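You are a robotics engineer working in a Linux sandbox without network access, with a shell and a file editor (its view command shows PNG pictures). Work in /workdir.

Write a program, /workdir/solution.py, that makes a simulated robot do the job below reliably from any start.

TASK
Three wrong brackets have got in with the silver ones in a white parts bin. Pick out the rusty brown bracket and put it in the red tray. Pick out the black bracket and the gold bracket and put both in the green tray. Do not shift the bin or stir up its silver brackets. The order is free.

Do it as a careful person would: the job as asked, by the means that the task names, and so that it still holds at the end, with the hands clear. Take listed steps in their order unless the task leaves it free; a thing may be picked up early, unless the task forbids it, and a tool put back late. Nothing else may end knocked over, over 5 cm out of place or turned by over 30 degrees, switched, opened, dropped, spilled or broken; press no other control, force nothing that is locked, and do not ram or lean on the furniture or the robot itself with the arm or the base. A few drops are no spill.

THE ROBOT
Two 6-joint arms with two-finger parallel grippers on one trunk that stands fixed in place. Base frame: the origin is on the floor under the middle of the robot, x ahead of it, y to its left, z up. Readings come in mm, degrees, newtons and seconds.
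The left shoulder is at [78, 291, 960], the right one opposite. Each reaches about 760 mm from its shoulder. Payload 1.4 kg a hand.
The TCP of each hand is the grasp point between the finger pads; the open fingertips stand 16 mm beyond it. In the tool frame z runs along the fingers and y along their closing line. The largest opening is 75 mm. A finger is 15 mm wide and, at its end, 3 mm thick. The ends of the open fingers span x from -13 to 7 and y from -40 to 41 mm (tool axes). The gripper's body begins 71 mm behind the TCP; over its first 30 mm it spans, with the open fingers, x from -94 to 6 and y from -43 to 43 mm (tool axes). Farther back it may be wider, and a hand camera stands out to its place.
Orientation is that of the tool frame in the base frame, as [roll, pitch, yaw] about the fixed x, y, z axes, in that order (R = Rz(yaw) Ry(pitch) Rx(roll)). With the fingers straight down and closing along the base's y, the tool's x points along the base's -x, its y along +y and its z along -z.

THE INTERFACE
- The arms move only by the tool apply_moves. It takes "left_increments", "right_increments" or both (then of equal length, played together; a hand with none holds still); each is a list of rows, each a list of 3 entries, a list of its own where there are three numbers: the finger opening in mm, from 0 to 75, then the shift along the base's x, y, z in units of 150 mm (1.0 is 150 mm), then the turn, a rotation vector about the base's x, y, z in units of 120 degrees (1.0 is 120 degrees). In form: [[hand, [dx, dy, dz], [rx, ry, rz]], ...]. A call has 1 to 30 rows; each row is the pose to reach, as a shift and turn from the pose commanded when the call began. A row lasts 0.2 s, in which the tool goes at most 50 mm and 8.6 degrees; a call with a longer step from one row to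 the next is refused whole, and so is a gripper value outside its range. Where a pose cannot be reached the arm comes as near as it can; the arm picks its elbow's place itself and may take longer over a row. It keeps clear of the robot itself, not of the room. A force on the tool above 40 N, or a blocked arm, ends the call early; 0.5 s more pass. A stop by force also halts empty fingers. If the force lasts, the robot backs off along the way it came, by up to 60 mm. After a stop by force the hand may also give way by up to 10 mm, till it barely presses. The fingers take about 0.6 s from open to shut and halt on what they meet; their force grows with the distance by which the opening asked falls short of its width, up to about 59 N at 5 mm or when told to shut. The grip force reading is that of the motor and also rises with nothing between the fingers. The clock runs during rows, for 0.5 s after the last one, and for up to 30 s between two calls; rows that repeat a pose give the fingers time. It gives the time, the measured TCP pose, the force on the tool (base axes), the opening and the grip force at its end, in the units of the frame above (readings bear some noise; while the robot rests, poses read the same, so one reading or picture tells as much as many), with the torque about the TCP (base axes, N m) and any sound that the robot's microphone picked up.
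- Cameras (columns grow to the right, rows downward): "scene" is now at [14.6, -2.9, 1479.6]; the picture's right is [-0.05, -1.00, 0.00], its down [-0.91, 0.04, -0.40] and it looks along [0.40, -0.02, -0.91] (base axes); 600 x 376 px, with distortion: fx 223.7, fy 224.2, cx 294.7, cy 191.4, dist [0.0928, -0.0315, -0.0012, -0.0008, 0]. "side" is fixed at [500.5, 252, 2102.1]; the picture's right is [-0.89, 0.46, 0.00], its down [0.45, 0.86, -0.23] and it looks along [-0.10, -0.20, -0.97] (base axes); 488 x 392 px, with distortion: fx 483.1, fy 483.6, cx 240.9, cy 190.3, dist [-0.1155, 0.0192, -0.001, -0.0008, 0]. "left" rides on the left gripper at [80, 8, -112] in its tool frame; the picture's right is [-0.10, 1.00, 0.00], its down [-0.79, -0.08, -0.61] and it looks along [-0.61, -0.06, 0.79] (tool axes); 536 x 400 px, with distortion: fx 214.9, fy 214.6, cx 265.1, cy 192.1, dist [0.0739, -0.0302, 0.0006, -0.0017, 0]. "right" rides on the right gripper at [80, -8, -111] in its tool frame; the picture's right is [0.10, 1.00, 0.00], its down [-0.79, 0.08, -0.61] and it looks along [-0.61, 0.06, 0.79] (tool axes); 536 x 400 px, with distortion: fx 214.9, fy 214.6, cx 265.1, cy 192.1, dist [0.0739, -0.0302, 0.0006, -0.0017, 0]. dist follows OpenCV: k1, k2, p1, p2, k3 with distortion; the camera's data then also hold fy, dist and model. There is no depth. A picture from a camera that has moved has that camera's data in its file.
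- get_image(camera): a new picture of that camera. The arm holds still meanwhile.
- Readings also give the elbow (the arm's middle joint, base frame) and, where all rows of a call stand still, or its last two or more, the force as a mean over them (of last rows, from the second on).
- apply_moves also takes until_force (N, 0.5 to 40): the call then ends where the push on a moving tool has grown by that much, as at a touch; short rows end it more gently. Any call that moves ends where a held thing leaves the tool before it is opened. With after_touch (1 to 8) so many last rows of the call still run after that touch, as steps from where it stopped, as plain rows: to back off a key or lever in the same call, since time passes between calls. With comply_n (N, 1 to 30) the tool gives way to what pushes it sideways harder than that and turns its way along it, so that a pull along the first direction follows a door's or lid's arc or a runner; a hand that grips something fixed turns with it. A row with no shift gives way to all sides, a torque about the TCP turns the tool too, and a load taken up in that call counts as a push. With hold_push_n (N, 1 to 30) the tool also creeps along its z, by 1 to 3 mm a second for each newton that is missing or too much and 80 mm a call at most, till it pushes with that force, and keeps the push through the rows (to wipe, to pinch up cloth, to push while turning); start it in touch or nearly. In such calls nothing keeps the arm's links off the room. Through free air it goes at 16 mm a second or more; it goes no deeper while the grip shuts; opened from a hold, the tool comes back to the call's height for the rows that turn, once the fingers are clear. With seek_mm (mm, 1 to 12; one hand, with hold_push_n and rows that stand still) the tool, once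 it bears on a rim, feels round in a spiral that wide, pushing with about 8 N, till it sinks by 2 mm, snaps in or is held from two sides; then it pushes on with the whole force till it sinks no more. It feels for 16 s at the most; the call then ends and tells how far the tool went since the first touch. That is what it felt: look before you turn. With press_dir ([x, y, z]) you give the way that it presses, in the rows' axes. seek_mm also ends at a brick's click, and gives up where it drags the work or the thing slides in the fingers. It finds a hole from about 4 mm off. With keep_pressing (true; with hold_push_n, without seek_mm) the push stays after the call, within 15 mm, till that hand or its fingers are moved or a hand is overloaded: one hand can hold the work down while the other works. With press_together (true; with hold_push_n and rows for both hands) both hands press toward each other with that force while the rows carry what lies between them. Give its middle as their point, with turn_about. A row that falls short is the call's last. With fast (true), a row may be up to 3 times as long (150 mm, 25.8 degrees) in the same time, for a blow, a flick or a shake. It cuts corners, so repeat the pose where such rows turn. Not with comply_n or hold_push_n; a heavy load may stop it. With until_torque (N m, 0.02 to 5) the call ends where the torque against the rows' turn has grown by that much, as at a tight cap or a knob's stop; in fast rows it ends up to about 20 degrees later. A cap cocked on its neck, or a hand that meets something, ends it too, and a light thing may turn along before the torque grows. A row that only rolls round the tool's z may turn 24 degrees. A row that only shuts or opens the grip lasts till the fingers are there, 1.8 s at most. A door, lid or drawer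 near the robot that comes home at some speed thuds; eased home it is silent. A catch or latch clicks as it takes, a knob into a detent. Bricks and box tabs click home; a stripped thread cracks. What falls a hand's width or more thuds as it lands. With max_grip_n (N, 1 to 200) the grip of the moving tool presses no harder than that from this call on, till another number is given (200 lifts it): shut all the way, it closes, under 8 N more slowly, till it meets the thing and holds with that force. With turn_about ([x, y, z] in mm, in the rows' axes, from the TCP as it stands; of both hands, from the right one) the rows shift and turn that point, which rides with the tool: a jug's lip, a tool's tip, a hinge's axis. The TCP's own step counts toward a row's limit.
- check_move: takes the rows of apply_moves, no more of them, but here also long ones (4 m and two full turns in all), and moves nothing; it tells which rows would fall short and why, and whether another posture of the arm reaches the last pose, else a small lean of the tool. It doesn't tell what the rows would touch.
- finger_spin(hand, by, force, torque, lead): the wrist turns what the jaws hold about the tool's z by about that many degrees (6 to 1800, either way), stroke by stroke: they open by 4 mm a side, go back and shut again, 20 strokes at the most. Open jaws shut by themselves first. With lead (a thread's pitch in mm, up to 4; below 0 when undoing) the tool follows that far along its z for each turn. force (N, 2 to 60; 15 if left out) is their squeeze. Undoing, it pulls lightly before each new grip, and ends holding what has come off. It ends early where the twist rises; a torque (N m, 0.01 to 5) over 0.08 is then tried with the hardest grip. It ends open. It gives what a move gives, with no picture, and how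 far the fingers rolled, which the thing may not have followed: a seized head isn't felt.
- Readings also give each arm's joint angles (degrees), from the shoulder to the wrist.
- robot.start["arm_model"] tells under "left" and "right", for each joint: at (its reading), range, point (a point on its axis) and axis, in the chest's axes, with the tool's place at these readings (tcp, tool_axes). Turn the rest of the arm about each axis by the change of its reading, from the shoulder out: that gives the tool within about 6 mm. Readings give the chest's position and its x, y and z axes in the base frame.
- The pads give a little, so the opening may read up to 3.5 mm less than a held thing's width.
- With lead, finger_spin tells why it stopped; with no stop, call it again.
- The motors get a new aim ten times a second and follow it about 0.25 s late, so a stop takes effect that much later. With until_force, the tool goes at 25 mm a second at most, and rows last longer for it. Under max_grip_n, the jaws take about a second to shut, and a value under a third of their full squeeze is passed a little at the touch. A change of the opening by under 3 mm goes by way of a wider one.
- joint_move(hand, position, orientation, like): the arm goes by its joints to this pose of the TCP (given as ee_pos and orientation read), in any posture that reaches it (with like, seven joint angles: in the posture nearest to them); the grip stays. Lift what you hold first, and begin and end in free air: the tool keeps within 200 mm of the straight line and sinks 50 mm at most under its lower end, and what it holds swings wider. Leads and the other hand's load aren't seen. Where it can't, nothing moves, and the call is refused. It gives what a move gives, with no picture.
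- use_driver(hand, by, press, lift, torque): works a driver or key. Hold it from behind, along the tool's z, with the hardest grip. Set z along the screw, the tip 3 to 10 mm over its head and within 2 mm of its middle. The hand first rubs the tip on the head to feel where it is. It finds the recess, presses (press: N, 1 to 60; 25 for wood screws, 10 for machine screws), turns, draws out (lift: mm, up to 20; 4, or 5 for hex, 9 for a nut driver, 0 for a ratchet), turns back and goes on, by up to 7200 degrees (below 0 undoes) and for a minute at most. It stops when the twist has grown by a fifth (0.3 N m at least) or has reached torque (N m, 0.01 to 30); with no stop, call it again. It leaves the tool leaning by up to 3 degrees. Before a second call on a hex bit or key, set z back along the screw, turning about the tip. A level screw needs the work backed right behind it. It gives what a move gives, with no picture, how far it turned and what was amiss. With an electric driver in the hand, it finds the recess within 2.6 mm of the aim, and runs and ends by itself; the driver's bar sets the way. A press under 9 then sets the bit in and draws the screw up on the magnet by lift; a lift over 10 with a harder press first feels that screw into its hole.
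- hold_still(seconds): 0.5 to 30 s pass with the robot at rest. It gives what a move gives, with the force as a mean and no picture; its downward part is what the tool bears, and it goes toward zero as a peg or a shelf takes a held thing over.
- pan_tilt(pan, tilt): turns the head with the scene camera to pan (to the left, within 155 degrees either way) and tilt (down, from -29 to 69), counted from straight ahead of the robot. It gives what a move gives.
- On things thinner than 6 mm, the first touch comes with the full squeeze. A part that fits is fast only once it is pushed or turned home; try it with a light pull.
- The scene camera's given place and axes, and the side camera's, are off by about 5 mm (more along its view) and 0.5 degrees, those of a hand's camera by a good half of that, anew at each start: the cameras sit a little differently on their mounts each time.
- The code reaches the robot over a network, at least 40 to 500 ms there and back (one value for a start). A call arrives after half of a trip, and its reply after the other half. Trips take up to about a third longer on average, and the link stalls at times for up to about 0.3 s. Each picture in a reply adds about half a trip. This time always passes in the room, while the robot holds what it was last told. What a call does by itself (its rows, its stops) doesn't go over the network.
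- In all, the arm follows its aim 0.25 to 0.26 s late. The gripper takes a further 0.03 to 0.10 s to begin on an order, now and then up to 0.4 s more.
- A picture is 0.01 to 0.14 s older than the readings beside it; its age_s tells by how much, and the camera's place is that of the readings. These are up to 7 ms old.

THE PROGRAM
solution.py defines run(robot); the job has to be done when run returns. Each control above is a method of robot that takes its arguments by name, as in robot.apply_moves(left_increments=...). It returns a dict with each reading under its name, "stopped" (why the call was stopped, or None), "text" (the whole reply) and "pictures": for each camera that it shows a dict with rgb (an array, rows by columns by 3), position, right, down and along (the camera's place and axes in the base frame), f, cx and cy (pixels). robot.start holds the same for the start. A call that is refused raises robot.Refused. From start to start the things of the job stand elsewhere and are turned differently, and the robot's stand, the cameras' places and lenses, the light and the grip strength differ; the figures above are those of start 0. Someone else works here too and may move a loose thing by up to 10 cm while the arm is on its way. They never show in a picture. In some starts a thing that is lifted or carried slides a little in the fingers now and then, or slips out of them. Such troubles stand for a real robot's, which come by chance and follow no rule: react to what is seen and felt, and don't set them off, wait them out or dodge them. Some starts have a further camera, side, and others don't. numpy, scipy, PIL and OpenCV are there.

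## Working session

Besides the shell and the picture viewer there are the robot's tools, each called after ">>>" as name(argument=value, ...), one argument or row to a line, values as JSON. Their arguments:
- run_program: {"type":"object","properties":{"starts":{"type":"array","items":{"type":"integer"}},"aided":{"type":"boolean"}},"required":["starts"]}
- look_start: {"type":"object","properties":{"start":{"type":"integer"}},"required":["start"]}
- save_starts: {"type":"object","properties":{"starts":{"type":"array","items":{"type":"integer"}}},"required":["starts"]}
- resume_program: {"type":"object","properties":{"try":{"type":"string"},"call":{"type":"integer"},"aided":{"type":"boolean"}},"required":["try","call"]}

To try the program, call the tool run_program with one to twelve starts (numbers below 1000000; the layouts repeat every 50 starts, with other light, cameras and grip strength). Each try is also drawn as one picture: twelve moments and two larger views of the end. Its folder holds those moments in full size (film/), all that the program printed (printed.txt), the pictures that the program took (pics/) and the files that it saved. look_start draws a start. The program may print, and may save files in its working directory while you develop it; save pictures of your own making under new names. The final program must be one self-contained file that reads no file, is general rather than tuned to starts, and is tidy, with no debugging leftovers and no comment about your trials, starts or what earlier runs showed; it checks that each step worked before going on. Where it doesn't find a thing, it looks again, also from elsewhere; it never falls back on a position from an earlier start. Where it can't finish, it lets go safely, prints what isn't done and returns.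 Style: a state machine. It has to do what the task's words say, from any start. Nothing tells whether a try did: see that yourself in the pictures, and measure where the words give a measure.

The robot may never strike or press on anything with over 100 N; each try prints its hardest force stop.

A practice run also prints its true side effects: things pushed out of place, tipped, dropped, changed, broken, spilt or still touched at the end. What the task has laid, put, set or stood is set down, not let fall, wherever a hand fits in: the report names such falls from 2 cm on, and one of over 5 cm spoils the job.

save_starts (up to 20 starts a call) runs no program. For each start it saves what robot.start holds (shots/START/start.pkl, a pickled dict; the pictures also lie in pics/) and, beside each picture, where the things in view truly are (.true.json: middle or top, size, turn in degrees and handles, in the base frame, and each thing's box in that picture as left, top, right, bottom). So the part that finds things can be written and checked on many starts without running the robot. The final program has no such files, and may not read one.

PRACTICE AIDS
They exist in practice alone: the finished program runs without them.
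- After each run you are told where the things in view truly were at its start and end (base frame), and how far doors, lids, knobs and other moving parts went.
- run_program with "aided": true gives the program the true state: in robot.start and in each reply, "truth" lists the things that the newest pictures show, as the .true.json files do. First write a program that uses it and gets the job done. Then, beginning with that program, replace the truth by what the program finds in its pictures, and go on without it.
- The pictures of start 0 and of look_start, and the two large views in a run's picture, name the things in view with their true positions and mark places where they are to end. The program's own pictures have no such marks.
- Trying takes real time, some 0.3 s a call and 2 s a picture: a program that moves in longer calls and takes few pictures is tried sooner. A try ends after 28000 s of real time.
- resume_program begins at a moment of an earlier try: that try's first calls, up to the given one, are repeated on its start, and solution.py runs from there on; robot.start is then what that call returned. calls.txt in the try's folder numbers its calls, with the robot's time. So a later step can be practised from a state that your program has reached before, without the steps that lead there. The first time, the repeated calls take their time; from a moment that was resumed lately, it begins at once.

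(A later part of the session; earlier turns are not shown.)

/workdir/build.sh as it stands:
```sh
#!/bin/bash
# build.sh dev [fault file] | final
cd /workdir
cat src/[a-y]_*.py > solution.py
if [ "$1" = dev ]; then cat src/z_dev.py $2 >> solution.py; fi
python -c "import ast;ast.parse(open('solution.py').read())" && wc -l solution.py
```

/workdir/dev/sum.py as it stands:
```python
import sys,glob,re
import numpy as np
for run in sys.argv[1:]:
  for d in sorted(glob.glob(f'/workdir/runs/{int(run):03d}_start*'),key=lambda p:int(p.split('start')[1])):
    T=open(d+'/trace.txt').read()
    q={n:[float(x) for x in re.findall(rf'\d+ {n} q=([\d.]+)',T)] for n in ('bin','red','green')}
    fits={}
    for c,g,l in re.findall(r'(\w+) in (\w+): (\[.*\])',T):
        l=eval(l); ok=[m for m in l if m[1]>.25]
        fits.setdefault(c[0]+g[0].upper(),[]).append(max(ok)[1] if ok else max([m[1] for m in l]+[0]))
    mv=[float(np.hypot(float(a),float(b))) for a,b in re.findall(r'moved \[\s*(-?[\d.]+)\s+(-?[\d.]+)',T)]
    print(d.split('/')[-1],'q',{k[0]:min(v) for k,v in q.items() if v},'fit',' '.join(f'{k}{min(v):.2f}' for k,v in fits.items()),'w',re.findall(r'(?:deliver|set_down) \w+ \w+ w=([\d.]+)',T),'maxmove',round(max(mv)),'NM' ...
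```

>>> run_program(
  starts=[100,101,102,103,104,105,106,107,108,109,110,111],
)

```text
start 100: the program ran to its end; ended at 176 s after 82 calls; force stops 0; side effects: none; picture: runs/023_start100/film.png
truly, at the start (base frame, mm): black bracket middle [426.0, 20.0, 824.0], turned 0.0 degrees; pass tray middle [391.0, 257.0, 794.0], turned 125.0 degrees; yellow zinc bracket middle [426.0, -7.0, 824.0], turned 0.0 degrees; rusty bracket middle [426.0, 47.0, 824.0], turned 0.0 degrees; reject tray middle [428.0, -223.0, 794.0], turned 8.0 degrees; steel bracket middle [474.0, 57.0, 824.0], turned -179.0 degrees; steel bracket middle [478.0, 41.0, 824.0], turned 177.0 degrees; white parts bin middle [450.0, 20.0, 813.0], turned -90.0 degrees; steel bracket middle [467.0, 12.0, 824.0], turned 117.0 degrees; steel bracket middle [475.0, 12.0, 827.0], turned 165.0 degrees; steel bracket middle [485.0, 26.0, 826.0], turned -93.0 degrees; steel bracket middle [472.0, 1.0, 829.0], turned 153.0 degrees; steel bracket middle [473.0, -2.0, 829.0], turned 153.0 degrees; steel bracket middle [492.0, 3.0, 831.0], turned 85.0 degrees; steel bracket middle [474.0, -19.0, 826.0], turned -13.0 degrees; steel bracket middle [477.0, -18.0, 824.0], turned -11.0 degrees
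truly, at the end (base frame, mm): black bracket middle [404.0, 240.0, 788.0], turned 35.0 degrees; pass tray middle [391.0, 257.0, 794.0], turned 125.0 degrees; yellow zinc bracket middle [382.0, 275.0, 789.0], turned 41.0 degrees; rusty bracket middle [428.0, -226.0, 788.0], turned 10.0 degrees; reject tray middle [428.0, -223.0, 794.0], turned 8.0 degrees; steel bracket middle [474.0, 57.0, 824.0], turned -179.0 degrees; steel bracket middle [621.0, 340.0, 783.0], turned 8.0 degrees; steel bracket middle [478.0, 41.0, 824.0], turned 177.0 degrees; steel bracket middle [621.0, 274.0, 784.0], turned -26.0 degrees; steel bracket middle [474.0, -19.0, 826.0], turned -13.0 degrees; steel bracket middle [477.0, -18.0, 824.0], turned -11.0 degrees; white parts bin middle [450.0, 20.0, 813.0], turned -90.0 degrees; steel bracket middle [485.0, 26.0, 826.0], turned -93.0 degrees; steel bracket middle [467.0, 12.0, 824.0], turned 118.0 degrees; steel bracket middle [475.0, 12.0, 827.0], turned 165.0 degrees; steel bracket middle [473.0, -2.0, 829.0], turned 153.0 degrees
truly, parts that move: lamp button slides from 0 (shut) to 2 (open) mm: -0 at the start, -0 to -0 on the way, -0 at the end
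83 calls; {'survey': 1, 'approach': 3, 'grasp': 3, 'deliver': 3}

start 101: the program ran to its end; ended at 211 s after 98 calls; force stops 0; side effects: none; picture: runs/023_start101/film.png
truly, at the start (base frame, mm): black bracket middle [426.0, 70.0, 824.0], turned 0.0 degrees; pass tray middle [466.0, 313.0, 794.0], turned -46.0 degrees; yellow zinc bracket middle [426.0, 43.0, 824.0], turned 0.0 degrees; rusty bracket middle [426.0, 97.0, 824.0], turned 0.0 degrees; reject tray middle [511.0, -165.0, 794.0], turned 83.0 degrees; steel bracket middle [474.0, 107.0, 824.0], turned -179.0 degrees; steel bracket middle [478.0, 91.0, 824.0], turned 177.0 degrees; white parts bin middle [450.0, 70.0, 813.0], turned -90.0 degrees; steel bracket middle [467.0, 62.0, 824.0], turned 117.0 degrees; steel bracket middle [475.0, 62.0, 827.0], turned 165.0 degrees; steel bracket middle [472.0, 51.0, 829.0], turned 153.0 degrees; steel bracket middle [485.0, 76.0, 826.0], turned -93.0 degrees; steel bracket middle [473.0, 48.0, 829.0], turned 153.0 degrees; steel bracket middle [492.0, 53.0, 831.0], turned 85.0 degrees; steel bracket middle [474.0, 31.0, 826.0], turned -13.0 degrees; steel bracket middle [621.0, 324.0, 784.0], turned -26.0 degrees
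truly, at the end (base frame, mm): black bracket middle [454.0, 331.0, 788.0], turned 48.0 degrees; pass tray middle [466.0, 313.0, 794.0], turned -46.0 degrees; yellow zinc bracket middle [481.0, 298.0, 788.0], turned 43.0 degrees; rusty bracket middle [514.0, -164.0, 788.0], turned 19.0 degrees; reject tray middle [511.0, -165.0, 794.0], turned 83.0 degrees; steel bracket middle [474.0, 107.0, 824.0], turned -179.0 degrees; steel bracket middle [478.0, 91.0, 824.0], turned 177.0 degrees; white parts bin middle [450.0, 70.0, 813.0], turned -90.0 degrees; steel bracket middle [621.0, 390.0, 783.0], turned 8.0 degrees; steel bracket middle [485.0, 76.0, 826.0], turned -93.0 degrees; steel bracket middle [621.0, 324.0, 784.0], turned -26.0 degrees; steel bracket middle [467.0, 62.0, 824.0], turned 118.0 degrees; steel bracket middle [475.0, 62.0, 827.0], turned 165.0 degrees; steel bracket middle [472.0, 50.0, 829.0], turned 153.0 degrees; steel bracket middle [473.0, 48.0, 829.0], turned 153.0 degrees; steel bracket middle [492.0, 53.0, 831.0], turned 86.0 degrees
truly, parts that move: lamp button slides from 0 (shut) to 2 (open) mm: -0 at the start, -0 to -0 on the way, -0 at the end
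99 calls; {'survey': 1, 'approach': 3, 'grasp': 3, 'deliver': 3}

start 102: the program ran to its end; ended at 226 s after 89 calls; force stops 0; side effects: none; picture: runs/023_start102/film.png
truly, at the start (base frame, mm): black bracket middle [476.0, -30.0, 824.0], turned 0.0 degrees; pass tray middle [529.0, 153.0, 794.0], turned 12.0 degrees; yellow zinc bracket middle [476.0, -57.0, 824.0], turned 0.0 degrees; rusty bracket middle [476.0, -3.0, 824.0], turned 0.0 degrees; reject tray middle [491.0, -188.0, 794.0], turned 51.0 degrees; steel bracket middle [524.0, -69.0, 826.0], turned -13.0 degrees; steel bracket middle [522.0, -49.0, 829.0], turned 153.0 degrees; steel bracket middle [523.0, -52.0, 829.0], turned 153.0 degrees; steel bracket middle [517.0, -38.0, 824.0], turned 117.0 degrees; steel bracket middle [527.0, -68.0, 824.0], turned -11.0 degrees; white parts bin middle [500.0, -30.0, 813.0], turned -90.0 degrees; steel bracket middle [525.0, -38.0, 827.0], turned 165.0 degrees; steel bracket middle [542.0, -47.0, 831.0], turned 85.0 degrees; steel bracket middle [535.0, -24.0, 826.0], turned -93.0 degrees; steel bracket middle [528.0, -9.0, 824.0], turned 177.0 degrees; steel bracket middle [524.0, 7.0, 824.0], turned -179.0 degrees
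truly, at the end (base frame, mm): black bracket middle [551.0, 155.0, 788.0], turned -76.0 degrees; pass tray middle [529.0, 153.0, 794.0], turned 12.0 degrees; yellow zinc bracket middle [510.0, 147.0, 788.0], turned -79.0 degrees; rusty bracket middle [494.0, -188.0, 788.0], turned 11.0 degrees; reject tray middle [491.0, -188.0, 794.0], turned 51.0 degrees; steel bracket middle [524.0, -69.0, 826.0], turned -13.0 degrees; steel bracket middle [527.0, -68.0, 824.0], turned -11.0 degrees; steel bracket middle [523.0, -52.0, 829.0], turned 153.0 degrees; steel bracket middle [522.0, -49.0, 829.0], turned 153.0 degrees
90 calls; {'survey': 1, 'approach': 3, 'grasp': 3, 'deliver': 3}

start 103: the program ran to its end; ended at 202 s after 87 calls; force stops 0; side effects: none; picture: runs/023_start103/film.png
truly, at the start (base frame, mm): black bracket middle [426.0, 70.0, 824.0], turned 0.0 degrees; pass tray middle [439.0, 355.0, 794.0], turned 162.0 degrees; yellow zinc bracket middle [426.0, 43.0, 824.0], turned 0.0 degrees; rusty bracket middle [426.0, 97.0, 824.0], turned 0.0 degrees; reject tray middle [390.0, -174.0, 794.0], turned 156.0 degrees; steel bracket middle [474.0, 107.0, 824.0], turned -179.0 degrees; steel bracket middle [478.0, 91.0, 824.0], turned 177.0 degrees; steel bracket middle [474.0, 31.0, 826.0], turned -13.0 degrees; steel bracket middle [473.0, 48.0, 829.0], turned 153.0 degrees; steel bracket middle [472.0, 51.0, 829.0], turned 153.0 degrees; white parts bin middle [450.0, 70.0, 813.0], turned -90.0 degrees; steel bracket middle [467.0, 62.0, 824.0], turned 117.0 degrees; steel bracket middle [485.0, 76.0, 826.0], turned -93.0 degrees; steel bracket middle [475.0, 62.0, 827.0], turned 165.0 degrees; steel bracket middle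 [492.0, 53.0, 831.0], turned 85.0 degrees; steel bracket middle [621.0, 324.0, 784.0], turned -26.0 degrees
truly, at the end (base frame, mm): black bracket middle [419.0, 365.0, 789.0], turned 83.0 degrees; pass tray middle [439.0, 355.0, 794.0], turned 162.0 degrees; yellow zinc bracket middle [460.0, 352.0, 788.0], turned 65.0 degrees; rusty bracket middle [391.0, -173.0, 788.0], turned 20.0 degrees; reject tray middle [390.0, -174.0, 794.0], turned 156.0 degrees; steel bracket middle [474.0, 107.0, 824.0], turned -179.0 degrees; steel bracket middle [478.0, 91.0, 824.0], turned 177.0 degrees; white parts bin middle [450.0, 70.0, 813.0], turned -90.0 degrees; steel bracket middle [485.0, 76.0, 826.0], turned -93.0 degrees; steel bracket middle [467.0, 61.0, 824.0], turned 118.0 degrees; steel bracket middle [621.0, 390.0, 783.0], turned 8.0 degrees; steel bracket middle [475.0, 62.0, 827.0], turned 165.0 degrees; steel bracket middle [621.0, 324.0, 784.0], turned -26.0 degrees; steel bracket middle [472.0, 50.0, 829.0], turned 153.0 degrees; steel bracket middle [473.0, 48.0, 829.0], turned 153.0 degrees; steel bracket middle [492.0, 53.0, 831.0], turned 86.0 degrees
truly, parts that move: lamp button slides from 0 (shut) to 2 (open) mm: -0 at the start, -0 to -0 on the way, -0 at the end
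88 calls; {'survey': 1, 'approach': 3, 'grasp': 3, 'deliver': 3}

start 104: the program ran to its end; ended at 180 s after 92 calls; force stops 0; side effects: none; picture: runs/023_start104/film.png
truly, at the start (base frame, mm): black bracket middle [426.0, 20.0, 824.0], turned 0.0 degrees; pass tray middle [379.0, 201.0, 794.0], turned -144.0 degrees; yellow zinc bracket middle [426.0, -7.0, 824.0], turned 0.0 degrees; rusty bracket middle [426.0, 47.0, 824.0], turned 0.0 degrees; reject tray middle [479.0, -135.0, 794.0], turned -130.0 degrees; steel bracket middle [474.0, 57.0, 824.0], turned -179.0 degrees; steel bracket middle [478.0, 41.0, 824.0], turned 177.0 degrees; steel bracket middle [474.0, -19.0, 826.0], turned -13.0 degrees; steel bracket middle [473.0, -2.0, 829.0], turned 153.0 degrees; steel bracket middle [472.0, 1.0, 829.0], turned 153.0 degrees; steel bracket middle [477.0, -18.0, 824.0], turned -11.0 degrees; white parts bin middle [450.0, 20.0, 813.0], turned -90.0 degrees; steel bracket middle [467.0, 12.0, 824.0], turned 117.0 degrees; steel bracket middle [475.0, 12.0, 827.0], turned 165.0 degrees; steel bracket middle [485.0, 26.0, 826.0], turned -93.0 degrees; steel bracket middle [492.0, 3.0, 831.0], turned 85.0 degrees
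truly, at the end (base frame, mm): black bracket middle [362.0, 188.0, 788.0], turned -65.0 degrees; pass tray middle [379.0, 201.0, 794.0], turned -144.0 degrees; yellow zinc bracket middle [397.0, 211.0, 789.0], turned -45.0 degrees; rusty bracket middle [480.0, -134.0, 788.0], turned 24.0 degrees; reject tray middle [479.0, -135.0, 794.0], turned -130.0 degrees; steel bracket middle [474.0, -19.0, 826.0], turned -13.0 degrees; steel bracket middle [477.0, -18.0, 824.0], turned -11.0 degrees; steel bracket middle [474.0, 57.0, 824.0], turned -179.0 degrees; lamp button middle [646.0, -426.0, 802.0], slid to -0.0 (shut 0.0, open 2.0); steel bracket middle [473.0, -2.0, 829.0], turned 153.0 degrees; steel bracket middle [472.0, 1.0, 829.0], turned 153.0 degrees; steel bracket middle [621.0, 340.0, 783.0], turned 8.0 degrees; steel bracket middle [478.0, 41.0, 824.0], turned 177.0 degrees; steel bracket middle [467.0, 12.0, 824.0], turned 118.0 degrees; steel bracket middle [621.0, 274.0, 784.0], turned -26.0 degrees; steel bracket middle [492.0, 3.0, 831.0], turned 86.0 degrees
truly, parts that move: lamp button slides from 0 (shut) to 2 (open) mm: -0 at the start, -0 to -0 on the way, -0 at the end
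93 calls; {'survey': 1, 'approach': 3, 'grasp': 3, 'deliver': 3}

start 105: the program ran to its end; ended at 204 s after 87 calls; force stops 0; side effects: none; picture: runs/023_start105/film.png
truly, at the start (base frame, mm): black bracket middle [526.0, 20.0, 824.0], turned 0.0 degrees; pass tray middle [642.0, 174.0, 794.0], turned -35.0 degrees; yellow zinc bracket middle [526.0, -7.0, 824.0], turned 0.0 degrees; rusty bracket middle [526.0, 47.0, 824.0], turned 0.0 degrees; reject tray middle [448.0, -213.0, 794.0], turned -150.0 degrees; steel bracket middle [574.0, 57.0, 824.0], turned -179.0 degrees; white parts bin middle [550.0, 20.0, 813.0], turned -90.0 degrees; steel bracket middle [578.0, 41.0, 824.0], turned 177.0 degrees; steel bracket middle [574.0, -19.0, 826.0], turned -13.0 degrees; steel bracket middle [567.0, 12.0, 824.0], turned 117.0 degrees; steel bracket middle [577.0, -18.0, 824.0], turned -11.0 degrees; steel bracket middle [573.0, -2.0, 829.0], turned 153.0 degrees; steel bracket middle [572.0, 1.0, 829.0], turned 153.0 degrees; steel bracket middle [575.0, 12.0, 827.0], turned 165.0 degrees; steel bracket middle [585.0, 26.0, 826.0], turned -93.0 degrees; steel bracket middle [592.0, 3.0, 831.0], turned 85.0 degrees
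truly, at the end (base frame, mm): black bracket middle [665.0, 161.0, 788.0], turned 2.0 degrees; pass tray middle [642.0, 174.0, 794.0], turned -35.0 degrees; yellow zinc bracket middle [631.0, 184.0, 789.0], turned -13.0 degrees; rusty bracket middle [447.0, -213.0, 788.0], turned 25.0 degrees; reject tray middle [448.0, -213.0, 794.0], turned -150.0 degrees
truly, parts that move: lamp button slides from 0 (shut) to 2 (open) mm: -0 at the start, -0 to -0 on the way, -0 at the end
88 calls; {'survey': 1, 'approach': 3, 'grasp': 3, 'deliver': 3}

start 106: the program ran to its end; ended at 177 s after 79 calls; force stops 0; side effects: none; picture: runs/023_start106/film.png
truly, at the start (base frame, mm): black bracket middle [426.0, 20.0, 824.0], turned 0.0 degrees; pass tray middle [470.0, 308.0, 794.0], turned 102.0 degrees; yellow zinc bracket middle [426.0, -7.0, 824.0], turned 0.0 degrees; rusty bracket middle [426.0, 47.0, 824.0], turned 0.0 degrees; reject tray middle [437.0, -139.0, 794.0], turned -73.0 degrees; steel bracket middle [474.0, -19.0, 826.0], turned -13.0 degrees; steel bracket middle [472.0, 1.0, 829.0], turned 153.0 degrees; steel bracket middle [473.0, -2.0, 829.0], turned 153.0 degrees; steel bracket middle [467.0, 12.0, 824.0], turned 117.0 degrees; steel bracket middle [477.0, -18.0, 824.0], turned -11.0 degrees; white parts bin middle [450.0, 20.0, 813.0], turned -90.0 degrees; steel bracket middle [475.0, 12.0, 827.0], turned 165.0 degrees; steel bracket middle [492.0, 3.0, 831.0], turned 85.0 degrees; steel bracket middle [485.0, 26.0, 826.0], turned -93.0 degrees; steel bracket middle [478.0, 41.0, 824.0], turned 177.0 degrees; steel bracket middle [474.0, 57.0, 824.0], turned -179.0 degrees
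truly, at the end (base frame, mm): black bracket middle [477.0, 288.0, 788.0], turned 13.0 degrees; pass tray middle [470.0, 308.0, 794.0], turned 102.0 degrees; yellow zinc bracket middle [467.0, 330.0, 788.0], turned 19.0 degrees; rusty bracket middle [440.0, -141.0, 788.0], turned 23.0 degrees; reject tray middle [437.0, -139.0, 794.0], turned -73.0 degrees; steel bracket middle [474.0, 57.0, 824.0], turned -179.0 degrees; steel bracket middle [474.0, -19.0, 826.0], turned -13.0 degrees; steel bracket middle [477.0, -18.0, 824.0], turned -11.0 degrees; steel bracket middle [621.0, 340.0, 783.0], turned 8.0 degrees; steel bracket middle [478.0, 41.0, 824.0], turned 177.0 degrees; steel bracket middle [473.0, -2.0, 829.0], turned 153.0 degrees; steel bracket middle [472.0, 1.0, 829.0], turned 153.0 degrees; steel bracket middle [621.0, 274.0, 784.0], turned -26.0 degrees; white parts bin middle [450.0, 20.0, 813.0], turned -90.0 degrees; steel bracket middle [467.0, 12.0, 824.0], turned 118.0 degrees; steel bracket middle [485.0, 26.0, 826.0], turned -93.0 degrees
80 calls; {'survey': 1, 'approach': 3, 'grasp': 3, 'deliver': 3}

start 107: the program ran to its end; ended at 191 s after 83 calls; force stops 0; side effects: none; picture: runs/023_start107/film.png
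truly, at the start (base frame, mm): black bracket middle [476.0, 20.0, 824.0], turned 0.0 degrees; pass tray middle [494.0, 182.0, 794.0], turned -174.0 degrees; yellow zinc bracket middle [476.0, -7.0, 824.0], turned 0.0 degrees; rusty bracket middle [476.0, 47.0, 824.0], turned 0.0 degrees; reject tray middle [461.0, -119.0, 794.0], turned -101.0 degrees; steel bracket middle [524.0, 57.0, 824.0], turned -179.0 degrees; white parts bin middle [500.0, 20.0, 813.0], turned -90.0 degrees; steel bracket middle [528.0, 41.0, 824.0], turned 177.0 degrees; steel bracket middle [517.0, 12.0, 824.0], turned 117.0 degrees; steel bracket middle [525.0, 12.0, 827.0], turned 165.0 degrees; steel bracket middle [535.0, 26.0, 826.0], turned -93.0 degrees; steel bracket middle [523.0, -2.0, 829.0], turned 153.0 degrees; steel bracket middle [542.0, 3.0, 831.0], turned 85.0 degrees; steel bracket middle [524.0, -19.0, 826.0], turned -13.0 degrees; steel bracket middle [527.0, -18.0, 824.0], turned -11.0 degrees; steel bracket middle [671.0, 273.0, 784.0], turned -26.0 degrees
truly, at the end (base frame, mm): black bracket middle [473.0, 178.0, 788.0], turned -90.0 degrees; pass tray middle [494.0, 182.0, 794.0], turned -174.0 degrees; yellow zinc bracket middle [515.0, 180.0, 788.0], turned -73.0 degrees; rusty bracket middle [463.0, -120.0, 789.0], turned 23.0 degrees; reject tray middle [461.0, -119.0, 794.0], turned -101.0 degrees; steel bracket middle [524.0, 57.0, 824.0], turned -179.0 degrees; steel bracket middle [528.0, 41.0, 824.0], turned 177.0 degrees
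84 calls; {'survey': 1, 'approach': 3, 'grasp': 3, 'deliver': 3}

start 108: the program ran to its end; ended at 177 s after 86 calls; force stops 0; side effects: none; picture: runs/023_start108/film.png
truly, at the start (base frame, mm): black bracket middle [526.0, 20.0, 824.0], turned 0.0 degrees; pass tray middle [471.0, 257.0, 794.0], turned 136.0 degrees; yellow zinc bracket middle [526.0, -7.0, 824.0], turned 0.0 degrees; rusty bracket middle [526.0, 47.0, 824.0], turned 0.0 degrees; reject tray middle [474.0, -217.0, 794.0], turned -113.0 degrees; steel bracket middle [574.0, 57.0, 824.0], turned -179.0 degrees; white parts bin middle [550.0, 20.0, 813.0], turned -90.0 degrees; steel bracket middle [578.0, 41.0, 824.0], turned 177.0 degrees; steel bracket middle [567.0, 12.0, 824.0], turned 117.0 degrees; steel bracket middle [575.0, 12.0, 827.0], turned 165.0 degrees; steel bracket middle [572.0, 1.0, 829.0], turned 153.0 degrees; steel bracket middle [573.0, -2.0, 829.0], turned 153.0 degrees; steel bracket middle [585.0, 26.0, 826.0], turned -93.0 degrees; steel bracket middle [574.0, -19.0, 826.0], turned -13.0 degrees; steel bracket middle [592.0, 3.0, 831.0], turned 85.0 degrees
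truly, at the end (base frame, mm): black bracket middle [458.0, 273.0, 788.0], turned 43.0 degrees; pass tray middle [471.0, 257.0, 794.0], turned 136.0 degrees; yellow zinc bracket middle [488.0, 245.0, 788.0], turned 41.0 degrees; rusty bracket middle [473.0, -216.0, 788.0], turned -16.0 degrees; reject tray middle [474.0, -217.0, 794.0], turned -113.0 degrees
truly, parts that move: lamp button slides from 0 (shut) to 2 (open) mm: -0 at the start, -0 to -0 on the way, -0 at the end
87 calls; {'survey': 1, 'approach': 3, 'grasp': 3, 'deliver': 3}

start 109: the program ran to its end; ended at 198 s after 84 calls; force stops 0; side effects: none; picture: runs/023_start109/film.png
truly, at the start (base frame, mm): black bracket middle [426.0, 70.0, 824.0], turned 0.0 degrees; pass tray middle [474.0, 277.0, 794.0], turned -167.0 degrees; yellow zinc bracket middle [426.0, 43.0, 824.0], turned 0.0 degrees; rusty bracket middle [426.0, 97.0, 824.0], turned 0.0 degrees; reject tray middle [517.0, -186.0, 794.0], turned 112.0 degrees; steel bracket middle [474.0, 107.0, 824.0], turned -179.0 degrees; steel bracket middle [478.0, 91.0, 824.0], turned 177.0 degrees; white parts bin middle [450.0, 70.0, 813.0], turned -90.0 degrees; steel bracket middle [467.0, 62.0, 824.0], turned 117.0 degrees; steel bracket middle [475.0, 62.0, 827.0], turned 165.0 degrees; steel bracket middle [473.0, 48.0, 829.0], turned 153.0 degrees; steel bracket middle [485.0, 76.0, 826.0], turned -93.0 degrees; steel bracket middle [474.0, 31.0, 826.0], turned -13.0 degrees; steel bracket middle [492.0, 53.0, 831.0], turned 85.0 degrees; steel bracket middle [621.0, 324.0, 784.0], turned -26.0 degrees; steel bracket middle [675.0, 250.0, 784.0], turned -85.0 degrees
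truly, at the end (base frame, mm): black bracket middle [495.0, 281.0, 788.0], turned -76.0 degrees; pass tray middle [474.0, 277.0, 794.0], turned -167.0 degrees; yellow zinc bracket middle [455.0, 270.0, 788.0], turned -76.0 degrees; rusty bracket middle [518.0, -186.0, 788.0], turned 12.0 degrees; reject tray middle [517.0, -186.0, 794.0], turned 112.0 degrees; steel bracket middle [474.0, 107.0, 824.0], turned -179.0 degrees; steel bracket middle [478.0, 91.0, 824.0], turned 177.0 degrees; white parts bin middle [450.0, 70.0, 813.0], turned -90.0 degrees; steel bracket middle [485.0, 76.0, 826.0], turned -93.0 degrees; steel bracket middle [467.0, 62.0, 824.0], turned 118.0 degrees; steel bracket middle [475.0, 62.0, 827.0], turned 165.0 degrees; steel bracket middle [621.0, 390.0, 783.0], turned 8.0 degrees; steel bracket middle [621.0, 324.0, 784.0], turned -26.0 degrees; steel bracket middle [472.0, 51.0, 829.0], turned 153.0 degrees; steel bracket middle [473.0, 48.0, 829.0], turned 153.0 degrees; steel bracket middle [492.0, 53.0, 831.0], turned 86.0 degrees
truly, parts that move: lamp button slides from 0 (shut) to 2 (open) mm: -0 at the start, -0 to -0 on the way, -0 at the end
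85 calls; {'survey': 1, 'approach': 3, 'grasp': 3, 'deliver': 3}

start 110: the program ran to its end; ended at 212 s after 93 calls; force stops 0; side effects: none; picture: runs/023_start110/film.png
truly, at the start (base frame, mm): black bracket middle [526.0, 20.0, 824.0], turned 0.0 degrees; pass tray middle [536.0, 272.0, 794.0], turned 178.0 degrees; yellow zinc bracket middle [526.0, -7.0, 824.0], turned 0.0 degrees; rusty bracket middle [526.0, 47.0, 824.0], turned 0.0 degrees; reject tray middle [466.0, -232.0, 794.0], turned 113.0 degrees; steel bracket middle [574.0, 57.0, 824.0], turned -179.0 degrees; white parts bin middle [550.0, 20.0, 813.0], turned -90.0 degrees; steel bracket middle [578.0, 41.0, 824.0], turned 177.0 degrees; steel bracket middle [567.0, 12.0, 824.0], turned 117.0 degrees; steel bracket middle [574.0, -19.0, 826.0], turned -13.0 degrees; steel bracket middle [575.0, 12.0, 827.0], turned 165.0 degrees; steel bracket middle [572.0, 1.0, 829.0], turned 153.0 degrees; steel bracket middle [573.0, -2.0, 829.0], turned 153.0 degrees; steel bracket middle [585.0, 26.0, 826.0], turned -93.0 degrees; steel bracket middle [592.0, 3.0, 831.0], turned 85.0 degrees
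truly, at the end (base frame, mm): black bracket middle [517.0, 271.0, 788.0], turned 0.0 degrees; pass tray middle [536.0, 272.0, 794.0], turned 178.0 degrees; yellow zinc bracket middle [558.0, 273.0, 789.0], turned 75.0 degrees; rusty bracket middle [465.0, -232.0, 788.0], turned 8.0 degrees; reject tray middle [466.0, -232.0, 794.0], turned 113.0 degrees
truly, parts that move: right cupboard left door turns from 0 (shut) to 100 (open) degrees: 0 at the start, 0 to 0 on the way, 0 at the end
94 calls; {'survey': 1, 'approach': 3, 'grasp': 3, 'deliver': 3}

start 111: the program ran to its end; ended at 229 s after 93 calls; force stops 0; side effects: none; picture: runs/023_start111/film.png
truly, at the start (base frame, mm): black bracket middle [426.0, 20.0, 824.0], turned 0.0 degrees; pass tray middle [473.0, 290.0, 794.0], turned 110.0 degrees; yellow zinc bracket middle [426.0, -7.0, 824.0], turned 0.0 degrees; rusty bracket middle [426.0, 47.0, 824.0], turned 0.0 degrees; reject tray middle [495.0, -135.0, 794.0], turned -76.0 degrees; steel bracket middle [474.0, 57.0, 824.0], turned -179.0 degrees; steel bracket middle [478.0, 41.0, 824.0], turned 177.0 degrees; white parts bin middle [450.0, 20.0, 813.0], turned -90.0 degrees; steel bracket middle [467.0, 12.0, 824.0], turned 117.0 degrees; steel bracket middle [474.0, -19.0, 826.0], turned -13.0 degrees; steel bracket middle [472.0, 1.0, 829.0], turned 153.0 degrees; steel bracket middle [473.0, -2.0, 829.0], turned 153.0 degrees; steel bracket middle [475.0, 12.0, 827.0], turned 165.0 degrees; steel bracket middle [485.0, 26.0, 826.0], turned -93.0 degrees; steel bracket middle [492.0, 3.0, 831.0], turned 85.0 degrees; steel bracket middle [621.0, 274.0, 784.0], turned -26.0 degrees
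truly, at the end (base frame, mm): black bracket middle [467.0, 310.0, 788.0], turned 30.0 degrees; pass tray middle [473.0, 290.0, 794.0], turned 110.0 degrees; yellow zinc bracket middle [481.0, 270.0, 788.0], turned 6.0 degrees; rusty bracket middle [495.0, -136.0, 788.0], turned 18.0 degrees; reject tray middle [495.0, -135.0, 794.0], turned -76.0 degrees; steel bracket middle [474.0, 57.0, 824.0], turned -179.0 degrees; steel bracket middle [474.0, -19.0, 826.0], turned -13.0 degrees; steel bracket middle [621.0, 340.0, 783.0], turned 8.0 degrees; steel bracket middle [478.0, 41.0, 824.0], turned 177.0 degrees; steel bracket middle [621.0, 274.0, 784.0], turned -26.0 degrees; steel bracket middle [473.0, -2.0, 829.0], turned 153.0 degrees; steel bracket middle [472.0, 1.0, 829.0], turned 153.0 degrees; white parts bin middle [450.0, 20.0, 813.0], turned -90.0 degrees; steel bracket middle [485.0, 26.0, 826.0], turned -93.0 degrees; steel bracket middle [467.0, 12.0, 824.0], turned 118.0 degrees; steel bracket middle [475.0, 12.0, 827.0], turned 165.0 degrees
94 calls; {'survey': 1, 'approach': 3, 'grasp': 3, 'deliver': 3}
```

```bash
cd /workdir && export OMP_NUM_THREADS=1 OPENBLAS_NUM_THREADS=1; python dev/sum.py 23 | cut -c1-220; ./build.sh final; awk 'length>120' solution.py | wc -l; grep -n -i -E "open\(|pickle|truth|print|debug|trial [0-9]|start [0-9]|TODO|import " solution.py; python -m pyflakes solution.py 2>&1 | head; sed -n '/def confirm/,/def grasp/p' solution.py; md5sum solution.py
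```

```text
023_start100 q {'b': 0.78, 'r': 0.96, 'g': 0.89} fit gB0.69 bB0.68 rB0.57 rR0.62 gG0.80 bG0.59 w ['13.6', '13.3', '13.3', '13.2', '13.6', '13.6'] maxmove 20 NM 0 steerF 0 !! 0 snd 0
023_start101 q {'b': 0.77, 'r': 0.9, 'g': 0.9} fit gB0.76 bB0.60 rB0.51 rR0.83 gG0.05 bG0.58 w ['13.4', '13.3', '13.1', '13.1', '13.4', '13.6'] maxmove 28 NM 0 steerF 0 !! 0 snd 0
023_start102 q {'b': 0.78, 'r': 0.8, 'g': 0.86} fit gB0.68 bB0.64 rB0.59 rR0.81 gG0.00 bG0.51 w ['13.3', '13.3', '13.7', '13.7', '13.5', '13.5'] maxmove 36 NM 0 steerF 0 !! 0 snd 0
023_start103 q {'b': 0.75, 'r': 0.96, 'g': 0.9} fit gB0.67 bB0.65 rB0.51 rR0.71 gG0.82 bG0.32 w ['13.6', '13.6', '13.6', '13.6', '13.5', '13.5'] maxmove 23 NM 0 steerF 0 !! 0 snd 0
023_start104 q {'b': 0.74, 'r': 0.59, 'g': 0.85} fit gB0.69 bB0.64 rB0.63 rR0.82 gG0.77 bG0.65 w ['13.2', '13.1', '13.3', '13.3', '13.5', '13.4'] maxmove 19 NM 0 steerF 0 !! 0 snd 0
023_start105 q {'b': 0.7, 'r': 0.71, 'g': 0.87} fit gB0.52 bB0.53 rB0.33 rR0.59 gG0.42 bG0.51 w ['13.6', '13.6', '13.6', '13.4', '13.8', '13.8'] maxmove 12 NM 0 steerF 0 !! 0 snd 0
023_start106 q {'b': 0.77, 'r': 0.81, 'g': 0.89} fit gB0.74 bB0.56 rB0.69 rR0.78 gG0.44 bG0.78 w ['13.7', '13.2', '13.6', '13.6', '13.9', '13.9'] maxmove 19 NM 0 steerF 0 !! 0 snd 0
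023_start107 q {'b': 0.72, 'r': 0.78, 'g': 0.84} fit gB0.72 bB0.69 rB0.45 rR0.56 gG0.88 bG0.75 w ['13.6', '13.6', '13.7', '13.7', '13.6', '13.6'] maxmove 19 NM 0 steerF 0 !! 0 snd 0
023_start108 q {'b': 0.72, 'r': 0.8, 'g': 0.86} fit gB0.59 bB0.64 rB0.55 rR0.67 gG0.90 bG0.63 w ['13.5', '13.4', '13.7', '13.7', '13.5', '13.4'] maxmove 16 NM 0 steerF 0 !! 0 snd 0
023_start109 q {'b': 0.71, 'r': 0.87, 'g': 0.85} fit gB0.68 bB0.68 rB0.41 rR0.79 gG0.82 bG0.24 w ['13.6', '13.6', '13.6', '13.6', '13.6', '13.6'] maxmove 34 NM 0 steerF 0 !! 0 snd 0
023_start110 q {'b': 0.67, 'r': 0.8, 'g': 0.73} fit gB0.52 bB0.61 rB0.59 rR0.73 gG0.75 bG0.61 w ['13.8', '13.8', '13.6', '13.6', '13.5', '13.5'] maxmove 18 NM 0 steerF 0 !! 0 snd 0
023_start111 q {'b': 0.79, 'r': 0.73, 'g': 0.88} fit gB0.70 bB0.19 rB0.49 rR0.75 gG0.00 bG0.60 w ['13.4', '13.4', '13.3', '13.3', '13.5', '13.5'] maxmove 7 NM 0 steerF 0 !! 0 snd 0
1309 solution.py
0
7:import contextlib
8:import itertools
9:from dataclasses import dataclass
11:import cv2
12:import numpy as np
13:from scipy.optimize import least_squares
14:from scipy.spatial.transform import Rotation
953:                print(f"Not done: the {bracket.colour} bracket was not seen in the {bracket.tray} tray.")
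python3.13: No module named pyflakes
    def confirm(self):
        """See from close by that the bracket lies as planned; if not, plan anew.

        From this low a wall may hide it, or a reflection discolour it; then the sight from above stands.
        """
        bracket, view = self.bracket, self.arm.look()
        planned, walled = self.whereabouts(bracket), bracket.ground in SHAPES
        if not self.measure(view, bracket.ground):
            return self.choose
        if length(self.whereabouts(bracket)[:3, 3] - planned[:3, 3]) > 10:
            return self.approach
        ground = Ground(view, bracket.ground, on_table(planned), self.places, radius=30)
        seen = ground.find(bracket.colour, strictness=2.4 if walled else 0.5)
        if seen is None:
            return self.grasp
        along, across, _ = np.abs((seen - bracket.pose)[:3, 3] @ turn("z", heading(bracket.pose[:3, 0]))[:3, :3])
        if walled and along < 16 and across < 3.5:
            return self.grasp
        if not walled and max(along, across) < 5 and abs(seen[:3, 0] @ planned[:3, 0]) > 0.95:
            bracket.pose[:2, 3] = seen[:2, 3]
            return self.grasp
        corrected = perch((bracket.eye, bracket.pose), (ground.eye, seen)) if walled else seen
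        if corrected is None:
            return self.choose
        bracket.pose = corrected
        return self.approach

    def grasp(self):
e3fa220a4142a83bf2588201590a3546  solution.py
```

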